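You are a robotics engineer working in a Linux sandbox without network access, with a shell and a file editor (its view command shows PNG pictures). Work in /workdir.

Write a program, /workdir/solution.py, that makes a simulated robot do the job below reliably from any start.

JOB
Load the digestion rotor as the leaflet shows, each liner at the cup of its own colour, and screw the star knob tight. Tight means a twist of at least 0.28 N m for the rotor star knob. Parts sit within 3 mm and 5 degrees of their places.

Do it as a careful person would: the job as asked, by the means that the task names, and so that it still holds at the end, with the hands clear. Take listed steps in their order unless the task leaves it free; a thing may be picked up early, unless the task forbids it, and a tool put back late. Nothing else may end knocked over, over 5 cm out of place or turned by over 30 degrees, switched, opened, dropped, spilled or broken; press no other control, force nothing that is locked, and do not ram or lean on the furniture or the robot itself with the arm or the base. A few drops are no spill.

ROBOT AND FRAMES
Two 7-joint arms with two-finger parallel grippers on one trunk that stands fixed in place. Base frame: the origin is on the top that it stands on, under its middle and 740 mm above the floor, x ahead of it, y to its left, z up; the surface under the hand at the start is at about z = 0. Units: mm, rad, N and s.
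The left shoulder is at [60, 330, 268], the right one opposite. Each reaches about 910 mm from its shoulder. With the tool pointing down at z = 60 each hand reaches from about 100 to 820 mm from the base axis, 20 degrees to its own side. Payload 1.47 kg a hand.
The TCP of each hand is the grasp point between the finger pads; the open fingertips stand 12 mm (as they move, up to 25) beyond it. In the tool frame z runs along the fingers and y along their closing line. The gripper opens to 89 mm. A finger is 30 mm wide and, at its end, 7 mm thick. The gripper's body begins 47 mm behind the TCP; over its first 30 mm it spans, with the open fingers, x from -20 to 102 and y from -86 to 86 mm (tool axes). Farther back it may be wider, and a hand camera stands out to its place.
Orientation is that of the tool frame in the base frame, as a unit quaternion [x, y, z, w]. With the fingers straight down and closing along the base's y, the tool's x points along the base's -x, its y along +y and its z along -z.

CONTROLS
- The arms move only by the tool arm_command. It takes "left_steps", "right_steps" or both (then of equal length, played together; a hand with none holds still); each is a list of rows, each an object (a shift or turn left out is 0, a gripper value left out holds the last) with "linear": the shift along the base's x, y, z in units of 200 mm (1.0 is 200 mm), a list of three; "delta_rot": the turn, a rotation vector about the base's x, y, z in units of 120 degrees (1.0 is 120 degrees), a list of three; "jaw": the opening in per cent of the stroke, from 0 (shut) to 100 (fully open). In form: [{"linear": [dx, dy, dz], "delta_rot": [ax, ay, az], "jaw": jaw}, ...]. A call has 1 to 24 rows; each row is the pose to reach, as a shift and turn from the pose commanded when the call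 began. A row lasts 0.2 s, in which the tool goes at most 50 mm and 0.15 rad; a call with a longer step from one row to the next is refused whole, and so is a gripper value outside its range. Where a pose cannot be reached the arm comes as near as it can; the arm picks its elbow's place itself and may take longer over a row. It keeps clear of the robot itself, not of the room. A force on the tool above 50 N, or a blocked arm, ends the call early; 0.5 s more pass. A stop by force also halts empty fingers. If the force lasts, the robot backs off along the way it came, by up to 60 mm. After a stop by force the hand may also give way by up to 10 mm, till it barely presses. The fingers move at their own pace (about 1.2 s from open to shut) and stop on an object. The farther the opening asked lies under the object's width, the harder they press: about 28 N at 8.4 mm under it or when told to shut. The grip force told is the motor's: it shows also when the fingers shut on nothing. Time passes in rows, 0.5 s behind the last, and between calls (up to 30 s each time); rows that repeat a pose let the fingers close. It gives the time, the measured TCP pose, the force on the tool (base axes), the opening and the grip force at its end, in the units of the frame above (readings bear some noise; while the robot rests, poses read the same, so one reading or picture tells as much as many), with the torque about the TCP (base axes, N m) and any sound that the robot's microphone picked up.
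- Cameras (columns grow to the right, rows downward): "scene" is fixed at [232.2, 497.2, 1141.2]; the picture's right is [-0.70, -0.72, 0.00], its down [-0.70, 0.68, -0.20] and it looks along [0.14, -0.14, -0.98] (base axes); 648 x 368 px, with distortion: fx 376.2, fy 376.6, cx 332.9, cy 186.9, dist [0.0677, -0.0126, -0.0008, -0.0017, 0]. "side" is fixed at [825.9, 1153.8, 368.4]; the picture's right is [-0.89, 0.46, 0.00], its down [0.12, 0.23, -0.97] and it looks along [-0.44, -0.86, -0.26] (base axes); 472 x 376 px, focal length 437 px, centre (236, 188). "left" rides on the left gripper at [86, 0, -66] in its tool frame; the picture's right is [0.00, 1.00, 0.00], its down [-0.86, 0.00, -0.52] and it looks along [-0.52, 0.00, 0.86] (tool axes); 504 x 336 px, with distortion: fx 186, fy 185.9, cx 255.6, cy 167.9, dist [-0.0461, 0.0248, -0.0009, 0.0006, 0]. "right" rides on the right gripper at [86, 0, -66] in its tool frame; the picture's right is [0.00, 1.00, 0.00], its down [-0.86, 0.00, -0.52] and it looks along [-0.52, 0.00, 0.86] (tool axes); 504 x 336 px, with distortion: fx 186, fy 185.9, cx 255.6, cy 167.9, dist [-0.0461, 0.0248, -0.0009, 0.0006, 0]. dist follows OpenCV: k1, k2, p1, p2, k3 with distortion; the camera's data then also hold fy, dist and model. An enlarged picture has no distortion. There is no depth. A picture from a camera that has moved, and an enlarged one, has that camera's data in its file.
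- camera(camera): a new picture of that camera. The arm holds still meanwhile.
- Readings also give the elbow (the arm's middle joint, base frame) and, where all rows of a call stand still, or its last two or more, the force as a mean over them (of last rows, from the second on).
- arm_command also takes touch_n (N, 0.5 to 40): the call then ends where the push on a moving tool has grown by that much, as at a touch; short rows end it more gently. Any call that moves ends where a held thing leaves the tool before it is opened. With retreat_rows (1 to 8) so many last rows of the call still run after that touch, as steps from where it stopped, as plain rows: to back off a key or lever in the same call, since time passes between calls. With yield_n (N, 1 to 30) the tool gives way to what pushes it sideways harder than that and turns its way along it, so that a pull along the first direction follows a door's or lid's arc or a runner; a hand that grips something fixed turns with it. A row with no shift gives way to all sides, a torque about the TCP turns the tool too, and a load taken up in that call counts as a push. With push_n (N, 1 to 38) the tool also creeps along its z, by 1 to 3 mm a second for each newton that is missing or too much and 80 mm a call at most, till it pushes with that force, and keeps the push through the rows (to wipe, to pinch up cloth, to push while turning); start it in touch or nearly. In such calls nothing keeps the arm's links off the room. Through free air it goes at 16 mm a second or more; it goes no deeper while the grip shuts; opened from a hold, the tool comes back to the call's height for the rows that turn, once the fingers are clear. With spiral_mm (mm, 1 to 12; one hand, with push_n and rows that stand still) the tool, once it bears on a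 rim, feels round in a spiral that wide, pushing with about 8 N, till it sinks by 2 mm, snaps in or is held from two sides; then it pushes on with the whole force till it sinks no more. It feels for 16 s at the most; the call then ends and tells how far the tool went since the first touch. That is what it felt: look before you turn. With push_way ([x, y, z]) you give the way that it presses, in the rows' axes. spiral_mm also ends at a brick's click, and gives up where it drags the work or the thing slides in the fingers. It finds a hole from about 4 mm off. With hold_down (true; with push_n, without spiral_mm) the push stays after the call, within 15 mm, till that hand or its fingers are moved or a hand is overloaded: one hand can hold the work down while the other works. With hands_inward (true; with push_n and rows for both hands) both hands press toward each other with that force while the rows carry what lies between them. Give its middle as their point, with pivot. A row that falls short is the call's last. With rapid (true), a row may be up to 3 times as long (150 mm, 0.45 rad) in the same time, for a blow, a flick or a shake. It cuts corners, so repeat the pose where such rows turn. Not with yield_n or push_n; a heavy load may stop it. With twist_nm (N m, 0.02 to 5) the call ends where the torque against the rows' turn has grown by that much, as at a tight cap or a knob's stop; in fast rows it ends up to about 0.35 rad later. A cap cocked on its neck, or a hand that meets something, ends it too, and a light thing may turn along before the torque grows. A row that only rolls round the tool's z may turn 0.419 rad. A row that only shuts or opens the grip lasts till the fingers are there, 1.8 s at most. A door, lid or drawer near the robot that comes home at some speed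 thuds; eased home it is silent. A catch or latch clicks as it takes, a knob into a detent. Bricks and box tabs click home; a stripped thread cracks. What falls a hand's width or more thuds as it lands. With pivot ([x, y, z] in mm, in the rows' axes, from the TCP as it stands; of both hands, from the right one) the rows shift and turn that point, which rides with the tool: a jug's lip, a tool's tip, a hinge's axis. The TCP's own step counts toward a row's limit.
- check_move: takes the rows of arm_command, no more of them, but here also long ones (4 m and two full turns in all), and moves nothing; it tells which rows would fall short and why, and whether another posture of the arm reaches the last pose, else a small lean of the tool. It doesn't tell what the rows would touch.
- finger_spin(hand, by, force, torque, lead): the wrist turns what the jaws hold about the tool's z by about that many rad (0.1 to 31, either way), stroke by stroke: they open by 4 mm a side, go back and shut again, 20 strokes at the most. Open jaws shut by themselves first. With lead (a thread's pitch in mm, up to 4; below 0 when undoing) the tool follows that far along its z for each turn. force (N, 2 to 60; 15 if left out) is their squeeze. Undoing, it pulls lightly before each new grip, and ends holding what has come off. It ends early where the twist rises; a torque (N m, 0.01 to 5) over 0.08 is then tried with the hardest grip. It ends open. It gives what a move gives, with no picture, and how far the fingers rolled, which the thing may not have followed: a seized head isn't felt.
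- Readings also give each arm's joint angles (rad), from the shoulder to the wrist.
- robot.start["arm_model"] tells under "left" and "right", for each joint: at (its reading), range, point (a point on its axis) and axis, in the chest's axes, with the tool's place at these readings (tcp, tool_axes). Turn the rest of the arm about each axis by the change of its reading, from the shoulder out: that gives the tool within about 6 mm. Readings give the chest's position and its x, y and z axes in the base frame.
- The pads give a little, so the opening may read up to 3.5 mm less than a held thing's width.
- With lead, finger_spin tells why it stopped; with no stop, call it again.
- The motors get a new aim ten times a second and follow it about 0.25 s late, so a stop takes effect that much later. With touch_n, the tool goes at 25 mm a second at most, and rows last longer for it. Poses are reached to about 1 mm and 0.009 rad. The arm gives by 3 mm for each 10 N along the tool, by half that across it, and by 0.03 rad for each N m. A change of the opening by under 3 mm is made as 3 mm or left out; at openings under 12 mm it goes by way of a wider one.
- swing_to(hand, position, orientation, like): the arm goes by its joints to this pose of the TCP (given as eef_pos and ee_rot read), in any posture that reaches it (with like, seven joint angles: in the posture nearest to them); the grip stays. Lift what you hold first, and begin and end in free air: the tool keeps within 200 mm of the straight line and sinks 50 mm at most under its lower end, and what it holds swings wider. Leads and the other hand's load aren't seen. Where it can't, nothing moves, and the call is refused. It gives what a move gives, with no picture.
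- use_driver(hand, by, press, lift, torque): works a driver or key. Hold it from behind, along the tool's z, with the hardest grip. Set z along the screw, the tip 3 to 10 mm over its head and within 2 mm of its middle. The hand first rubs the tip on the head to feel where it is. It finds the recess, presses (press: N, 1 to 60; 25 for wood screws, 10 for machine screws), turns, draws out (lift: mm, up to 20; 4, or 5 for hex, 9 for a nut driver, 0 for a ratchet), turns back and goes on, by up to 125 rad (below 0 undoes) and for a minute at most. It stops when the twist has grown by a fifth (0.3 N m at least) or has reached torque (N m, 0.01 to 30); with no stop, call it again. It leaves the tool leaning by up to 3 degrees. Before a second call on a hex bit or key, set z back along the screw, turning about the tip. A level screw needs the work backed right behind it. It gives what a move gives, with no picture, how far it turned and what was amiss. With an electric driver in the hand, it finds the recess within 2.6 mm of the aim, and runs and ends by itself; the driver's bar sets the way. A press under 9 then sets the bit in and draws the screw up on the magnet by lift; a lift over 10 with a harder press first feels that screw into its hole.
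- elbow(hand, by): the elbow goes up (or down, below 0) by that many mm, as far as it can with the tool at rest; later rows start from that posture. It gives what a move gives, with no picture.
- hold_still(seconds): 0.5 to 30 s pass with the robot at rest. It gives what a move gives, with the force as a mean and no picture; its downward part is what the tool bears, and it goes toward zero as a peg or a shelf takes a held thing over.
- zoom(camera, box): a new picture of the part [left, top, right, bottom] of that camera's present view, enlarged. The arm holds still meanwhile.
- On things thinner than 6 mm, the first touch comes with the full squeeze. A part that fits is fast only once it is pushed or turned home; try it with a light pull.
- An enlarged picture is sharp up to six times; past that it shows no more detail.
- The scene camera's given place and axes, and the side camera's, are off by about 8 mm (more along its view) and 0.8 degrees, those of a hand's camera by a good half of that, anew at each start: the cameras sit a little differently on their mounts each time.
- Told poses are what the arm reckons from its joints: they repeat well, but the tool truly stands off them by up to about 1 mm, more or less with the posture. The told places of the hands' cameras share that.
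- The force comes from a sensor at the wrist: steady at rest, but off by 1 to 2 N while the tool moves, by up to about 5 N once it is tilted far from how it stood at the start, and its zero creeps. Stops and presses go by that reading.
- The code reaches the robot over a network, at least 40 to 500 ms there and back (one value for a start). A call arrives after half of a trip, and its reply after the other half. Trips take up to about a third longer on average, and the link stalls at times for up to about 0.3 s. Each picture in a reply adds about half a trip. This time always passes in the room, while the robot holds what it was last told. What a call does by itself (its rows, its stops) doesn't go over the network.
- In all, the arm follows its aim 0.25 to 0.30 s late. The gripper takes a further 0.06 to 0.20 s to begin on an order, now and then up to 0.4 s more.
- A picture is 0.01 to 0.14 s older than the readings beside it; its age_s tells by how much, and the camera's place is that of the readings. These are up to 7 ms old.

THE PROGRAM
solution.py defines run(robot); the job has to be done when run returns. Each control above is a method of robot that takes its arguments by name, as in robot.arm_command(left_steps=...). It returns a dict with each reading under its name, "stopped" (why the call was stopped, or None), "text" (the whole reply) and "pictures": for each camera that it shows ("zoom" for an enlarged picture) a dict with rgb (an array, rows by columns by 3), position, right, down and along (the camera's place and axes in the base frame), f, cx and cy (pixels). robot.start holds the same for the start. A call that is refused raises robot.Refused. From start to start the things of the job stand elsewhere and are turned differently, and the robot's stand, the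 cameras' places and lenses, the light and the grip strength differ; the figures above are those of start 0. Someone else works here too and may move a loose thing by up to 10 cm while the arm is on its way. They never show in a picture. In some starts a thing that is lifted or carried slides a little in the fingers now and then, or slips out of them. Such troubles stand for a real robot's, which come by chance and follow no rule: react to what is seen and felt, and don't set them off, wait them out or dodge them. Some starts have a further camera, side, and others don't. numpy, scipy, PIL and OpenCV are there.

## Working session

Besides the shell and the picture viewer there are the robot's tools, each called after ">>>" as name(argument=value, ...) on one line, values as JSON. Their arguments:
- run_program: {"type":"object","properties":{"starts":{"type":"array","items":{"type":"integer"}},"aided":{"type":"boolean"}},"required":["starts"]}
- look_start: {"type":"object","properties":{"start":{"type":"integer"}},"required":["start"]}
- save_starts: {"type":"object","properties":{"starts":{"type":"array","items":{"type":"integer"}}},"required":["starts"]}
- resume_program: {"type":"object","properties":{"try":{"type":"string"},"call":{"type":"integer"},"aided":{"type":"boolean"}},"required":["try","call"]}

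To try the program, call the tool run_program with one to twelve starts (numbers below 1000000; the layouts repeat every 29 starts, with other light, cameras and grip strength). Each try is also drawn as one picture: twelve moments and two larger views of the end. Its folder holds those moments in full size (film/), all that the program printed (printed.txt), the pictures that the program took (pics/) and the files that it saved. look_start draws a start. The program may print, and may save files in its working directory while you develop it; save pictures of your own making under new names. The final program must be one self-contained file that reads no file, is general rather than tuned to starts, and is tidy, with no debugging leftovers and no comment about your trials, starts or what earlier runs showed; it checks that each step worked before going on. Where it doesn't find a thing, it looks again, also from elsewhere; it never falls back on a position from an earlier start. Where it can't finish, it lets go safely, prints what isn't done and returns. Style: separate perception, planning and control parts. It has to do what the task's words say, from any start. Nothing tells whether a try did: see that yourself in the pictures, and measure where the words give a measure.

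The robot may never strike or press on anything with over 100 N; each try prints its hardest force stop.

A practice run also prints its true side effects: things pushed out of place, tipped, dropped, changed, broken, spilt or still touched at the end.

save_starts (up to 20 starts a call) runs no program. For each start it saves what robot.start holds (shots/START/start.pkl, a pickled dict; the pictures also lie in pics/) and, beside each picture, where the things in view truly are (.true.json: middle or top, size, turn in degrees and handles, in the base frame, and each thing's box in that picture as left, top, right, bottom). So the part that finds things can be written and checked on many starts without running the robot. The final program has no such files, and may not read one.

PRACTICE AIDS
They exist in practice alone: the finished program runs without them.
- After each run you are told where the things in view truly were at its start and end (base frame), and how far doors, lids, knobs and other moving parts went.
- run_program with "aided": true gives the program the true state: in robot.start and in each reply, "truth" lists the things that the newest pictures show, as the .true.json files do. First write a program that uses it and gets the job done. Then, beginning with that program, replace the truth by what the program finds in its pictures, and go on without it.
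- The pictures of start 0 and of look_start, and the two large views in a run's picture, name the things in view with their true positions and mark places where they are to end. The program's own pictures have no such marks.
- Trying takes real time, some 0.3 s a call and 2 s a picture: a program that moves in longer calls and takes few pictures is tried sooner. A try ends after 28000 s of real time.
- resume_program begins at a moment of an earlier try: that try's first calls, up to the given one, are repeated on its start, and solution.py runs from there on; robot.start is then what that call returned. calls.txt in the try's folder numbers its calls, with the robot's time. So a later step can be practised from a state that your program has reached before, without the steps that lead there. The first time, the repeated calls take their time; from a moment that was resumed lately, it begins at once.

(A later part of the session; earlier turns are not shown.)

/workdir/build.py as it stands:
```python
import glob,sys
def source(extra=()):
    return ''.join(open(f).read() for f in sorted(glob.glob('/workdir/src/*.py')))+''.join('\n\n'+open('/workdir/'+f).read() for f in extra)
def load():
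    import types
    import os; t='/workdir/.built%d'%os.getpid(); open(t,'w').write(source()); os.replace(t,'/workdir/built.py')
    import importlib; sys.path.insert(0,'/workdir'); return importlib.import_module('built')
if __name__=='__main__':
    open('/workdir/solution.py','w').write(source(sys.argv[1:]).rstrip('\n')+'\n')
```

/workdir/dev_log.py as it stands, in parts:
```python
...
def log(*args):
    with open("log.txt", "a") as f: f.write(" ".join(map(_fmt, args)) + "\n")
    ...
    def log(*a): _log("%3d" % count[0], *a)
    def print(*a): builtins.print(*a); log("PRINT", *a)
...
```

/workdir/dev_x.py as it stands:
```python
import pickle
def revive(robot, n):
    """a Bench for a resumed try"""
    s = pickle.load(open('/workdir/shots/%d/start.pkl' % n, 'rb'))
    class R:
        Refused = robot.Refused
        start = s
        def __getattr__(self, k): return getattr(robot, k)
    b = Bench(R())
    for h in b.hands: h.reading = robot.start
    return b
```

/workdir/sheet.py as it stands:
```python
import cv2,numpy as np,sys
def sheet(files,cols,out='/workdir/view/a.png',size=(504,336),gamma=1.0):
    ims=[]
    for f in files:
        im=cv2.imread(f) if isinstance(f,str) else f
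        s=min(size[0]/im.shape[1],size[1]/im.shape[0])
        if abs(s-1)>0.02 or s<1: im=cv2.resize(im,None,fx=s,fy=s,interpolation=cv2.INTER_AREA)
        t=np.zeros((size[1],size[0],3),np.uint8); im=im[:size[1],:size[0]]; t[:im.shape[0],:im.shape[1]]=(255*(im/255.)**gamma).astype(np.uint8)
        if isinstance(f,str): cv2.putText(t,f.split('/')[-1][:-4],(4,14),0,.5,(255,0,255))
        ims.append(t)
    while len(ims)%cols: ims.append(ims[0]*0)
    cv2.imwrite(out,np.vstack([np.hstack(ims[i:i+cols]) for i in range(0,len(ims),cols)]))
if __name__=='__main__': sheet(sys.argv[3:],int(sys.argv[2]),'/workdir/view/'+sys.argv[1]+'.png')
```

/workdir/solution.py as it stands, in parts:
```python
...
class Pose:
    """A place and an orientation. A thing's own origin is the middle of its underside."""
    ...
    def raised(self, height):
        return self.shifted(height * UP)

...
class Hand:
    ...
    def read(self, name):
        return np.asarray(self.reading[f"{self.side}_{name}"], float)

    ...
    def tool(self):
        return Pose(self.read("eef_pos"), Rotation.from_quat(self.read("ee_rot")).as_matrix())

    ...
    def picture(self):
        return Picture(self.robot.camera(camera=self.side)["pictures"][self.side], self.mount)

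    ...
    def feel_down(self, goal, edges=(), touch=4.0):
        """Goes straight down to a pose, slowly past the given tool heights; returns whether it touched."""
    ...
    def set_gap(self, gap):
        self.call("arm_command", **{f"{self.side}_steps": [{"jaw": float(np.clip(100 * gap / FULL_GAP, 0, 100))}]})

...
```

>>> run_program(starts=[12,13,19])

```text
start 12: the program ran to its end; ended at 843 s after 480 calls; force stops 0; side effects: none; picture: runs/022_start12/film.png
truly, at the start (base frame, mm): digestion rotor middle [253.0, 204.0, 84.0], turned -66.0 degrees; pressure sleeve middle [377.0, 88.0, 42.0], turned 38.0 degrees; red banded liner middle [162.0, -63.0, 52.0], turned -68.0 degrees; liner lid middle [370.0, 355.0, 14.0], turned 99.0 degrees; pressure sleeve middle [446.0, 234.0, 42.0], turned -117.0 degrees; yellow banded liner middle [196.0, -14.0, 52.0], turned 60.0 degrees; liner lid middle [563.0, 280.0, 14.0], turned 94.0 degrees; pressure sleeve middle [471.0, 166.0, 42.0], turned 122.0 degrees; green banded liner middle [322.0, -31.0, 52.0], turned -64.0 degrees; liner lid middle [192.0, 413.0, 14.0], turned -52.0 degrees; pressure sleeve middle [450.0, 445.0, 42.0], turned -35.0 degrees; blue banded liner middle [252.0, -96.0, 52.0], turned -78.0 degrees; liner lid middle [86.0, 147.0, 14.0], turned -91.0 degrees; rotor clamping cross middle [606.0, 464.0, 15.0], turned -144.0 degrees; rotor star knob middle [35.0, -132.0, 11.0], turned -67.0 degrees; leaflet middle [511.0, -62.0, 133.0], turned -135.0 degrees
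truly, at the end (base frame, mm): digestion rotor middle [253.0, 204.0, 84.0], turned -66.0 degrees; pressure sleeve middle [306.0, 184.0, 56.0], turned 58.0 degrees; red banded liner middle [201.0, 223.0, 66.0], turned -7.0 degrees; liner lid middle [201.0, 223.0, 124.0], turned -22.0 degrees; pressure sleeve middle [201.0, 223.0, 56.0], turned 180.0 degrees; yellow banded liner middle [233.0, 152.0, 66.0], turned 57.0 degrees; liner lid middle [273.0, 257.0, 124.0], turned 89.0 degrees; pressure sleeve middle [233.0, 152.0, 56.0], turned 103.0 degrees; green banded liner middle [305.0, 184.0, 66.0], turned -33.0 degrees; liner lid middle [306.0, 184.0, 124.0], turned -113.0 degrees; pressure sleeve middle [273.0, 257.0, 56.0], turned -17.0 degrees; blue banded liner middle [273.0, 257.0, 66.0], turned 17.0 degrees; liner lid middle [233.0, 152.0, 124.0], turned -62.0 degrees; rotor clamping cross middle [254.0, 204.0, 138.0], turned 115.0 degrees; rotor star knob middle [253.0, 204.0, 164.0], turned 126.0 degrees; leaflet middle [512.0, -62.0, 133.0], turned -135.0 degrees
INDUCED DROP of sleeve [373. 210. 222.]
sleeve at the red cup: a move was stopped: the held thing left the tool
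INDUCED DROP of sleeve [470. 166. 223.]
sleeve at the red cup: a move was stopped: the held thing left the tool
INDUCED DROP of sleeve [469. 166.  72.]
sleeve at the red cup: a move was stopped: the held thing left the tool
INDUCED DROP of sleeve [234. 152.  43.]
sleeve at the yellow cup: a move was stopped: the held thing left the tool
INDUCED DROP of liner [162. -61. 122.]
liner at the red cup: a move was stopped: the held thing left the tool
The rotor is loaded and the knob tightened to 0.44 N m.
real 584 s, cpu 96 s, calls 480

start 13: the program ran to its end; ended at 1072 s after 480 calls; force stops 0; side effects: none; picture: runs/022_start13/film.png
truly, at the start (base frame, mm): digestion rotor middle [184.0, 174.0, 84.0], turned -47.0 degrees; pressure sleeve middle [436.0, 273.0, 42.0], turned -38.0 degrees; red banded liner middle [231.0, -88.0, 52.0], turned -71.0 degrees; liner lid middle [347.0, 413.0, 14.0], turned -135.0 degrees; pressure sleeve middle [334.0, 248.0, 42.0], turned -47.0 degrees; yellow banded liner middle [157.0, -48.0, 52.0], turned -114.0 degrees; liner lid middle [386.0, 98.0, 14.0], turned 175.0 degrees; pressure sleeve middle [372.0, 319.0, 42.0], turned -129.0 degrees; green banded liner middle [308.0, -9.0, 52.0], turned 38.0 degrees; liner lid middle [168.0, -135.0, 14.0], turned -97.0 degrees; pressure sleeve middle [584.0, 238.0, 42.0], turned -116.0 degrees; blue banded liner middle [85.0, 39.0, 52.0], turned 34.0 degrees; liner lid middle [242.0, 10.0, 14.0], turned -77.0 degrees; rotor clamping cross middle [554.0, 485.0, 15.0], turned -64.0 degrees; rotor star knob middle [97.0, -104.0, 11.0], turned 11.0 degrees; leaflet middle [500.0, -44.0, 133.0], turned -133.0 degrees
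truly, at the end (base frame, mm): digestion rotor middle [201.0, 123.0, 84.0], turned -47.0 degrees; pressure sleeve middle [256.0, 121.0, 56.0], turned 152.0 degrees; red banded liner middle [199.0, 66.0, 66.0], turned -17.0 degrees; liner lid middle [145.0, 124.0, 124.0], turned 104.0 degrees; pressure sleeve middle [199.0, 66.0, 56.0], turned -85.0 degrees; yellow banded liner middle [145.0, 125.0, 66.0], turned 174.0 degrees; liner lid middle [256.0, 121.0, 124.0], turned 114.0 degrees; pressure sleeve middle [203.0, 178.0, 56.0], turned -128.0 degrees; green banded liner middle [256.0, 121.0, 66.0], turned 97.0 degrees; liner lid middle [203.0, 178.0, 124.0], turned -29.0 degrees; pressure sleeve middle [145.0, 125.0, 56.0], turned 22.0 degrees; blue banded liner middle [203.0, 178.0, 66.0], turned -138.0 degrees; liner lid middle [199.0, 66.0, 124.0], turned -69.0 degrees; rotor clamping cross middle [201.0, 122.0, 138.0], turned -137.0 degrees; rotor star knob middle [201.0, 123.0, 164.0], turned 33.0 degrees; leaflet middle [500.0, -44.0, 133.0], turned -133.0 degrees
INDUCED DROP of sleeve [333. 249. 123.]
sleeve at the blue cup: a move was stopped: the held thing left the tool
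sleeve at the blue cup: the rotor is not where it was
sleeve at the green cup: a move was stopped: stopped in row 6 (left hand): the held thing left the tool; the commanded pose is now the measured one
INDUCED DROP of sleeve [328. 225. 223.]
sleeve at the red cup: a move was stopped: the held thing left the tool
INDUCED DROP of liner [231. -88. 122.]
liner at the red cup: a move was stopped: the held thing left the tool
The rotor is loaded and the knob tightened to 0.44 N m.
real 655 s, cpu 58 s, calls 480

start 19: the program ran to its end; ended at 844 s after 492 calls; force stops 0; side effects: none; picture: runs/022_start19/film.png
truly, at the start (base frame, mm): digestion rotor middle [323.0, 187.0, 84.0], turned -141.0 degrees; pressure sleeve middle [327.0, 487.0, 42.0], turned -2.0 degrees; red banded liner middle [194.0, -88.0, 52.0], turned -62.0 degrees; liner lid middle [530.0, 206.0, 14.0], turned 97.0 degrees; pressure sleeve middle [217.0, 336.0, 42.0], turned 72.0 degrees; yellow banded liner middle [202.0, 13.0, 52.0], turned -23.0 degrees; liner lid middle [149.0, 270.0, 14.0], turned -15.0 degrees; pressure sleeve middle [437.0, 372.0, 42.0], turned -49.0 degrees; green banded liner middle [289.0, -38.0, 52.0], turned -157.0 degrees; liner lid middle [260.0, 49.0, 14.0], turned 58.0 degrees; pressure sleeve middle [627.0, 434.0, 42.0], turned -96.0 degrees; blue banded liner middle [166.0, 118.0, 52.0], turned 69.0 degrees; liner lid middle [368.0, 33.0, 14.0], turned -114.0 degrees; rotor clamping cross middle [700.0, 295.0, 15.0], turned 134.0 degrees; rotor star knob middle [110.0, 51.0, 11.0], turned -1.0 degrees; leaflet middle [513.0, -30.0, 133.0], turned -135.0 degrees
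truly, at the end (base frame, mm): digestion rotor middle [322.0, 187.0, 84.0], turned -141.0 degrees; pressure sleeve middle [316.0, 132.0, 56.0], turned 54.0 degrees; red banded liner middle [329.0, 242.0, 66.0], turned -57.0 degrees; liner lid middle [329.0, 243.0, 124.0], turned 101.0 degrees; pressure sleeve middle [378.0, 181.0, 56.0], turned 45.0 degrees; yellow banded liner middle [267.0, 194.0, 66.0], turned -120.0 degrees; liner lid middle [378.0, 181.0, 124.0], turned 19.0 degrees; pressure sleeve middle [329.0, 243.0, 56.0], turned 34.0 degrees; green banded liner middle [316.0, 132.0, 66.0], turned -165.0 degrees; liner lid middle [267.0, 193.0, 124.0], turned 12.0 degrees; pressure sleeve middle [266.0, 194.0, 56.0], turned 98.0 degrees; blue banded liner middle [379.0, 181.0, 66.0], turned 100.0 degrees; liner lid middle [316.0, 132.0, 124.0], turned -161.0 degrees; rotor clamping cross middle [323.0, 187.0, 138.0], turned 129.0 degrees; rotor star knob middle [322.0, 187.0, 164.0], turned 0.0 degrees; leaflet middle [513.0, -30.0, 133.0], turned -135.0 degrees
INDUCED DROP of sleeve [316. 130. 183.]
sleeve at the green cup: a move was stopped: the held thing left the tool
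sleeve at the green cup: the part is not in its seat
INDUCED DROP of knob [111.  52. 121.]
knob: a move was stopped: the held thing left the tool
knob: the hand fell short of its goal
The rotor is loaded and the knob tightened to 0.44 N m.
real 574 s, cpu 50 s, calls 492
```

```bash
cd /workdir && cat > lg.sh <<'EOF'
#!/bin/bash
# the unusual lines of a try's log
grep -v -E "pic [0-9]|turned|measure |  off|coloured|sight rotor|elbow|asked|fallen\?|gripped|parts \[|seated| put |down (True|False)|choice .* True|tight|wrench|found .* 0.00 0\.[0-5]" $1/log.txt | awk '!($2=="found" && $1<70)' | awk '!($2=="held" && $3>0.6)' | grep -v -E "pick [a-z]+ [A-Za-z]+ \[.* -?0\.  \] moved" | cut -c1-${2:-160}
EOF
chmod +x lg.sh; for s in 12 13 19; do echo == $s; ./lg.sh runs/022_start$s; done
```

```text
== 12
 14 calibration left [5.97 2.63 0.76] [ 1.67  4.52 -1.69] 0.18 [0.89 0.87 0.91 0.90]
 48 PRINT INDUCED DROP of sleeve [373. 210. 222.]
 49 PRINT sleeve at the red cup: a move was stopped: the held thing left the tool
 49 lost at [372.96 210.46 221.51] 30.00
 64 PRINT INDUCED DROP of sleeve [470. 166. 223.]
 65 PRINT sleeve at the red cup: a move was stopped: the held thing left the tool
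 65 lost at [470.07 165.77 222.37] 30.00
 72 found sleeve [409.63  95.66  20.  ] 90.00 0.83 None True True
 72 choice left -40.53 False
 77 review fallen sleeve [410.04  94.22  20.  ] [ 0.41 -1.45 -0.  ] 90.00 0.82
 77 pick sleeve None [412.88  52.31  20.  ] moved [ 0.41 -1.45 -0.  ] 0.82 [ -0.51 398.93  33.5   -0.99   0.    -0.26   0.  ]
 83 set down sleeve [469.91 165.22  20.  ] 90.00 [ -0.19 432.07  33.64  -1.54   0.    -0.26   0.  ]
 87 PRINT INDUCED DROP of sleeve [469. 166.  72.]
 88 PRINT sleeve at the red cup: a move was stopped: the held thing left the tool
 88 lost at [469.35 165.43  72.29] 30.40
 96 found sleeve [518.89 274.53  20.  ] 90.00 0.89 None True True
 96 choice left -2.18 False
101 review fallen sleeve [519.2  275.53  20.  ] [ 0.31  1.   -0.  ] 90.00 0.91
101 pick sleeve None [538.02 313.08  20.  ] moved [ 0.31  1.   -0.  ] 0.91 [ -0.19 452.4   40.99   1.29  -0.    -0.52  -0.  ]
107 set down sleeve [465.98 316.77   0.  ] 0.00 [ -0.01 426.34  74.12   0.38   0.02   1.04  -0.01]
112   down [0.65 0.01 1.09] [ 0.2  0.3 -0.7] [ 0.1   0.97 -0.33  1.24  0.39  2.03  0.06]
164 PRINT INDUCED DROP of sleeve [234. 152.  43.]
165 PRINT sleeve at the yellow cup: a move was stopped: the held thing left the tool
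203 PRINT INDUCED DROP of liner [162. -61. 122.]
204 PRINT liner at the red cup: a move was stopped: the held thing left the tool
204 lost at [162.65 -61.63 122.01] 22.00
207 found liner [167.18 -60.86  52.16] 0.00 0.93 red True True
== 13
 15 calibration left [ 0.27 -0.28  1.42] [-3.93  6.84  4.38] 0.16 [0.91 0.92 0.91 0.92]
 49 PRINT INDUCED DROP of sleeve [333. 249. 123.]
 50 PRINT sleeve at the blue cup: a move was stopped: the held thing left the tool
 50 lost at [333.21 248.86 122.5 ] 30.00
 65 PRINT sleeve at the blue cup: the rotor is not where it was
111     [call 111 arm_command] stopped in row 6 (left hand): the held thing left the tool; the commanded pose is now the measured one 
111 PRINT sleeve at the green cup: a move was stopped: stopped in row 6 (left hand): the held thing left the tool; the commanded pose is now the measured one
111 lost at [314.65 147.2  164.7 ] 30.00
118 found sleeve [396.97 254.6   20.  ] 90.00 0.86 None True True
120 choice left -1.74 False
124 review fallen sleeve [397.52 254.69  20.  ] [0.54 0.09 0.  ] 90.00 0.86
124 pick sleeve None [382.24 215.56  20.  ] moved [0.54 0.09 0.  ] 0.86 [ -0.1  355.22  40.54   1.3   -0.     0.79  -0.  ]
130 set down sleeve [469.62 291.54  -0.  ] 0.00 [ -0.05 402.22  86.41  -1.17  -0.01  -0.78  -0.  ]
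137   down [ 0.15 -0.75  0.23] [-0.1  0.2  0. ] [ 0.16  0.1  -0.45  2.5   1.17  0.93 -2.43]
167 PRINT INDUCED DROP of sleeve [328. 225. 223.]
168 PRINT sleeve at the red cup: a move was stopped: the held thing left the tool
168 lost at [327.39 224.7  222.4 ] 30.00
171 found sleeve [334.81 247.69  41.8 ] 0.00 0.95 None True True
254 PRINT INDUCED DROP of liner [231. -88. 122.]
255 PRINT liner at the red cup: a move was stopped: the held thing left the tool
255 lost at [231.19 -87.53 121.41] 22.00
258 found liner [240.76 -87.33  52.01] 0.00 0.92 red True True
== 19
 11 calibration left [-1.36 -3.   -2.99] [ 4.34 -0.02 -0.66] 0.19 [0.88 0.92 0.91 0.92]
 88 PRINT INDUCED DROP of sleeve [316. 130. 183.]
 89 PRINT sleeve at the green cup: a move was stopped: the held thing left the tool
 89 lost at [315.86 130.26 182.5 ] 29.60
104 PRINT sleeve at the green cup: the part is not in its seat
111 found sleeve [509.76 139.26  20.  ] 90.00 0.83 None True True
111 choice left -53.67 False
115 review fallen sleeve [510.66 138.97  20.  ] [ 0.9  -0.29 -0.  ] 90.00 0.86
115 pick sleeve None [475.11 116.61  20.  ] moved [ 0.9  -0.29 -0.  ] 0.86 [ -0.47 467.91  39.5    1.03   0.    -0.26   0.  ]
121 set down sleeve [456.37 315.32  20.  ] 90.00 [  0.16 360.61  40.6   -1.21   0.    -0.27  -0.  ]
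127   down [ 0.67 -0.08 -0.43] [-0.2  0.5  0.3] [ 0.52  0.03 -0.73  2.67  0.68  0.45 -1.88]
134 found sleeve [438.22 352.02  20.  ] 90.00 0.86 None True True
134 choice left 5.32 False
139 review fallen sleeve [439.42 352.12  20.  ] [1.2 0.1 0. ] 90.00 0.86
139 pick sleeve None [460.33 315.69  20.  ] moved [1.2 0.1 0. ] 0.86 [  0.14 366.81  34.99  -1.19   0.    -0.52  -0.  ]
145 held 0.32 shift [ 9.46 -0.3  19.44] turn [ -0.38 -12.63   0.01] gap 41.60
145 set down sleeve [456.37 315.32   0.  ] 0.00 [ -0.04 412.83  73.83   0.04   0.01   1.04  -0.  ]
147 held 0.28 shift [-11.91  -0.16  13.58] turn [-0.38 17.97  0.04] gap 41.60
150   down [ -0.27   0.47 -14.73] [-1.3  0.7 -0.5] [ 0.09  0.95 -0.09  1.28  0.07  1.96 -0.02]
247 pick liner blue [165.2 118.8   0. ] moved [-0.42 -0.52  0.  ] 0.78 [ -1.11 235.95  86.38   0.06   0.     0.     0.  ]
361 PRINT INDUCED DROP of knob [111.  52. 121.]
362 PRINT knob: a move was stopped: the held thing left the tool
362 lost at [111.18  51.82 121.1 ] 32.00
365 found knob [109.8   51.97  10.4 ] 0.00 0.93 None True True
380 calibration right [  5.11 -16.84  -8.74] [-3.73 -2.3  -4.76] 0.20 [0.81 0.79 0.82 0.80]
399 PRINT knob: the hand fell short of its goal
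```

```bash
cd /workdir/runs/022_start19 && grep -E "^(139|14[0-9]|15[0-9]|38[0-9]|39[0-9]|40[0-9]) " log.txt | cut -c1-200 | grep -v turned; N=$(grep -A1 -E "^14[57] held|^139 review" log.txt | awk '$2=="pic"{printf "d%03d* ",$3}'); echo $N; python3 ../../sheet.py a 3 $N
```

```text
139 review fallen sleeve [439.42 352.12  20.  ] [1.2 0.1 0. ] 90.00 0.86
139    pic 27
139 pick sleeve None [460.33 315.69  20.  ] moved [1.2 0.1 0. ] 0.86 [  0.14 366.81  34.99  -1.19   0.    -0.52  -0.  ]
143 gripped 42.80 28.1 [ 0.8 -0.3  2.7]
145 held 0.32 shift [ 9.46 -0.3  19.44] turn [ -0.38 -12.63   0.01] gap 41.60
145    pic 28
145 set down sleeve [456.37 315.32   0.  ] 0.00 [ -0.04 412.83  73.83   0.04   0.01   1.04  -0.  ]
147 held 0.28 shift [-11.91  -0.16  13.58] turn [-0.38 17.97  0.04] gap 41.60
147    pic 29
150   down [ -0.27   0.47 -14.73] [-1.3  0.7 -0.5] [ 0.09  0.95 -0.09  1.28  0.07  1.96 -0.02]
152 choice left 13.38 True
155 pick sleeve None [456.07 319.16   0.  ] moved [-0.13  3.25  0.  ] 0.94 [ -0.03 397.23  66.08   0.04   0.     0.17  -0.  ]
159 gripped 39.60 23.2 [0.1 0.5 0.4]
380 sight rotor 0.80 [327.14 197.74  -2.11] 1.45
380 calibration right [  5.11 -16.84  -8.74] [-3.73 -2.3  -4.76] 0.20 [0.81 0.79 0.82 0.80]
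384 pick knob None [110.38  51.88   0.  ] moved [ 0.58 -0.09  0.1 ] 0.77 [  1.44 385.19  27.43  -0.28   0.     0.    -0.  ]
388 gripped 41.60 24.8 [-0.3  0.7  1. ]
389 put knob 7.90 [  1.1  580.18 180.6    0.56  -0.    -0.    -0.  ]
391 held 0.72 shift [-0.95 -0.24 -0.46] turn [-0.76 -0.42 -0.29] gap 41.60
391    pic 85
391 measure rotor 0.81 shift [-0.13  0.18  0.15] top [-0.13  0.18  0.15] tilt 0.00
391    pic 86
393 held 0.73 shift [-0.3  -0.39 -0.12] turn [-0.08 -0.03 -0.54] gap 41.60
393    pic 87
393 measure rotor 0.80 shift [ 0.21 -0.21 -0.02] top [ 0.21 -0.21 -0.02] tilt 0.00
393    pic 88
393   off [ 0.26 -0.08 49.2 ] 0.17 [ 0.51  0.5   0.76  1.51 -0.34  1.29 -0.36]
396     [call 396 arm_command] stopped in row 10 (right hand): the force on the tool changed by as much as was asked; the commanded pose now lies on the row's line, as far along as the tool got 
397   down True short -0.79 [ 1.65 -3.    8.01] [ 0.  -8.4  5.8] 41.60
399 PRINT knob: the hand fell short of its goal
402 measure knob 0.90 [ 0.55  0.4  -0.41] 160.73 0.72
402    pic 89
402   coloured False
402   seated knob [-0.16  0.4   7.6 ] 0.00
403 measure knob 0.91 [0.18 0.01 0.21] 160.94 0.71
403    pic 90
403   coloured False
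403 wrench 3.77 160.94
407     [call 407 elbow] None 
d027_review.jpg d028_held.jpg d029_held.jpg
```

View /workdir/view/a.png

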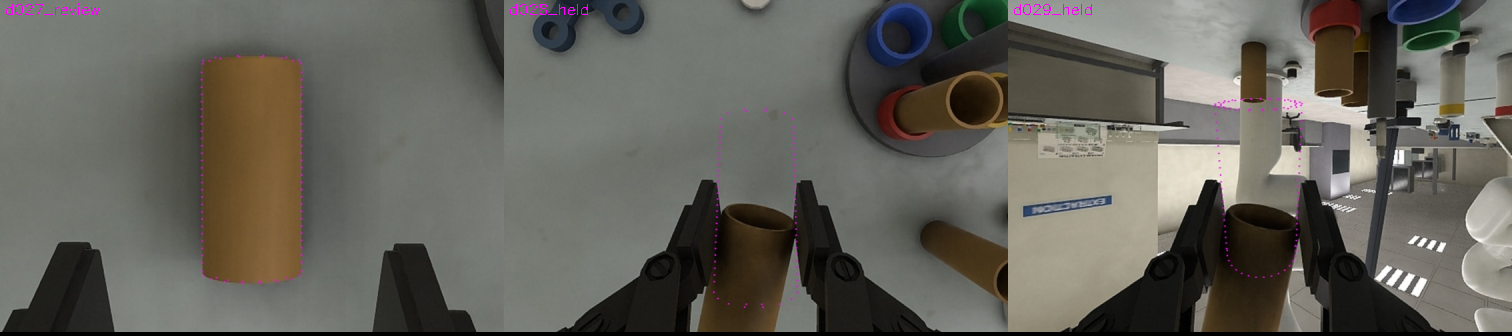

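```bash
cd /workdir && cat > m8.py <<'EOF'
def run(robot):
    b = revive(robot, 19); h = b.hands[0]
    print(h.tool.p, h.gap)
    goal = Pose(np.append(h.tool.p[:2] + [1.2, 0.1], 35.0), h.tool.R)
    for z in (122, 80, 50, 35, 25, 15, 8, 0):
        h.feel_down(goal.raised(z), touch=5.0)
        p = h.picture(); cv2.imwrite("s%03d.jpg" % (200 - z), p.rgb[..., ::-1]); print(z, h.tool.p - goal.p, h.read("contact_force"), h.gap)
    h.set_gap(30); p = h.picture(); cv2.imwrite("s300.jpg", p.rgb[..., ::-1]); print(h.gap, h.read("contact_force"))
EOF
cp solution.py sol_dev.py; python3 build.py dev_log.py dev_x.py m8.py; sed -n '137,146p' runs/022_start19/calls.txt
```

```text
137 218.2 s elbow
138 218.3 s camera
139 218.6 s zoom
140 220.1 s check_move
141 221.3 s arm_command
142 227.0 s arm_command
143 228.2 s arm_command
144 230.7 s arm_command
145 230.8 s zoom
146 236.6 s arm_command
```

>>> resume_program(try="022_start19", call=139)

```text
start 19: the program ran to its end; ended at 231 s after 17 calls; force stops 0; side effects: dr sleeve1 is still touched; picture: runs/023_start19/film.png
truly, at the start (base frame, mm): digestion rotor middle [323.0, 187.0, 84.0], turned -141.0 degrees; pressure sleeve middle [327.0, 487.0, 42.0], turned -2.0 degrees; red banded liner middle [194.0, -88.0, 52.0], turned -62.0 degrees; liner lid middle [530.0, 206.0, 14.0], turned 97.0 degrees; pressure sleeve middle [217.0, 336.0, 42.0], turned 72.0 degrees; yellow banded liner middle [202.0, 13.0, 52.0], turned -23.0 degrees; liner lid middle [149.0, 270.0, 14.0], turned -15.0 degrees; pressure sleeve middle [437.0, 372.0, 42.0], turned -49.0 degrees; green banded liner middle [289.0, -38.0, 52.0], turned -157.0 degrees; liner lid middle [260.0, 49.0, 14.0], turned 58.0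 degrees; pressure sleeve middle [627.0, 434.0, 42.0], turned -96.0 degrees; blue banded liner middle [166.0, 118.0, 52.0], turned 69.0 degrees; liner lid middle [368.0, 33.0, 14.0], turned -114.0 degrees; rotor clamping cross middle [700.0, 295.0, 15.0], turned 134.0 degrees; rotor star knob middle [110.0, 51.0, 11.0], turned -1.0 degrees; leaflet middle [513.0, -30.0, 133.0], turned -135.0 degrees
truly, at the end (base frame, mm): digestion rotor middle [323.0, 187.0, 84.0], turned -141.0 degrees; pressure sleeve middle [412.0, 411.0, 20.0], turned 21.0 degrees; red banded liner middle [194.0, -88.0, 52.0], turned -62.0 degrees; liner lid middle [530.0, 206.0, 14.0], turned 97.0 degrees; pressure sleeve middle [217.0, 336.0, 42.0], turned 72.0 degrees; yellow banded liner middle [202.0, 13.0, 52.0], turned -23.0 degrees; liner lid middle [149.0, 270.0, 14.0], turned -15.0 degrees; pressure sleeve middle [329.0, 243.0, 56.0], turned 35.0 degrees; green banded liner middle [289.0, -38.0, 52.0], turned -157.0 degrees; liner lid middle [260.0, 49.0, 14.0], turned 58.0 degrees; pressure sleeve middle [267.0, 194.0, 56.0], turned 98.0 degrees; blue banded liner middle [166.0, 118.0, 52.0], turned 69.0 degrees; liner lid middle [368.0, 33.0, 14.0], turned -114.0 degrees; rotor clamping cross middle [700.0, 295.0, 15.0], turned 134.0 degrees; rotor star knob middle [110.0, 51.0, 11.0], turned -1.0 degrees; leaflet middle [513.0, -30.0, 133.0], turned -135.0 degrees
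[422.8 380.4 156.6] 54.5
122 [ -1.2  -0.1 121.6] [ 0.1 -0.1 -0.2] 54.5
80 [-0.1 -0.3 80. ] [ 0.2  0.3 -0.4] 54.5
50 [ 0.2 -0.1 49.9] [-0.1  0.5 -0.4] 54.5
35 [ 0.3  0.2 34.9] [ 0.   0.4 -0.5] 54.5
25 [-0.1 -0.3 25. ] [ 0.3  0.  -0.1] 54.5
15 [ 0.1  0.1 15.4] [ 0.   0.1 -0.4] 54.5
8 [0.1 0.1 7.3] [ 0.   0.2 -0.4] 54.5
0 [-0.5 -0.7  0.4] [ 0.1  0.5 -0.2] 54.5
42.0 [0.5 0.4 1.2]
```

```bash
cd /workdir && ls && wc src/* && cat build.py && ls runs | tail -20 && ls runs/023_start19
```

```text
build.py
built.py
d0.npy
dev_drop.py
dev_log.py
dev_x.py
devlib.py
droplib.py
e1.py
e2.py
e3.py
e4.py
ed.py
explore_lib.py
fitdev.py
kin_test.py
lg.sh
m1.py
m2.py
m3.py
m4.py
m5.py
m6.py
m7.py
m8.py
main.py
meas.py
o2
pics
plot_layouts.py
runs
sheet.py
shots
show.sh
slides.py
sol_dev.py
solution.py
src
src_bak1
src_bak2
src_bak3
start0
t_6.py
t_cal.py
t_col.py
t_cross.py
t_dbg.py
t_det.py
t_fall.py
t_fall2.py
t_far.py
t_geo.py
t_near.py
t_plan.py
t_reach.py
t_right.py
t_rot.py
t_seq.py
truth.py
view
   230    995   8032 src/a_head.py
   211   1367  10612 src/b_perception.py
   412   2969  22988 src/c_outline.py
   379   2713  20383 src/e_planning.py
   226   1124  10245 src/g_control.py
   828   4323  42239 src/i_job.py
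  2286  13491 114499 total
import glob,sys
def source(extra=()):
    return ''.join(open(f).read() for f in sorted(glob.glob('/workdir/src/*.py')))+''.join('\n\n'+open('/workdir/'+f).read() for f in extra)
def load():
    import types
    import os; t='/workdir/.built%d'%os.getpid(); open(t,'w').write(source()); os.replace(t,'/workdir/built.py')
    import importlib; sys.path.insert(0,'/workdir'); return importlib.import_module('built')
if __name__=='__main__':
    open('/workdir/solution.py','w').write(source(sys.argv[1:]).rstrip('\n')+'\n')
015_start26
015_start27
015_start5
015_start6
016_start27
017_start27
018_start0
019_start18
019_start26
019_start27
019_start6
020_start1
020_start15
020_start3
021_start11
021_start18
022_start12
022_start13
022_start19
023_start19
calls.txt
film
film.png
pics
printed.txt
s078.jpg
s120.jpg
s150.jpg
s165.jpg
s175.jpg
s185.jpg
s192.jpg
s200.jpg
s300.jpg
solution.py
```

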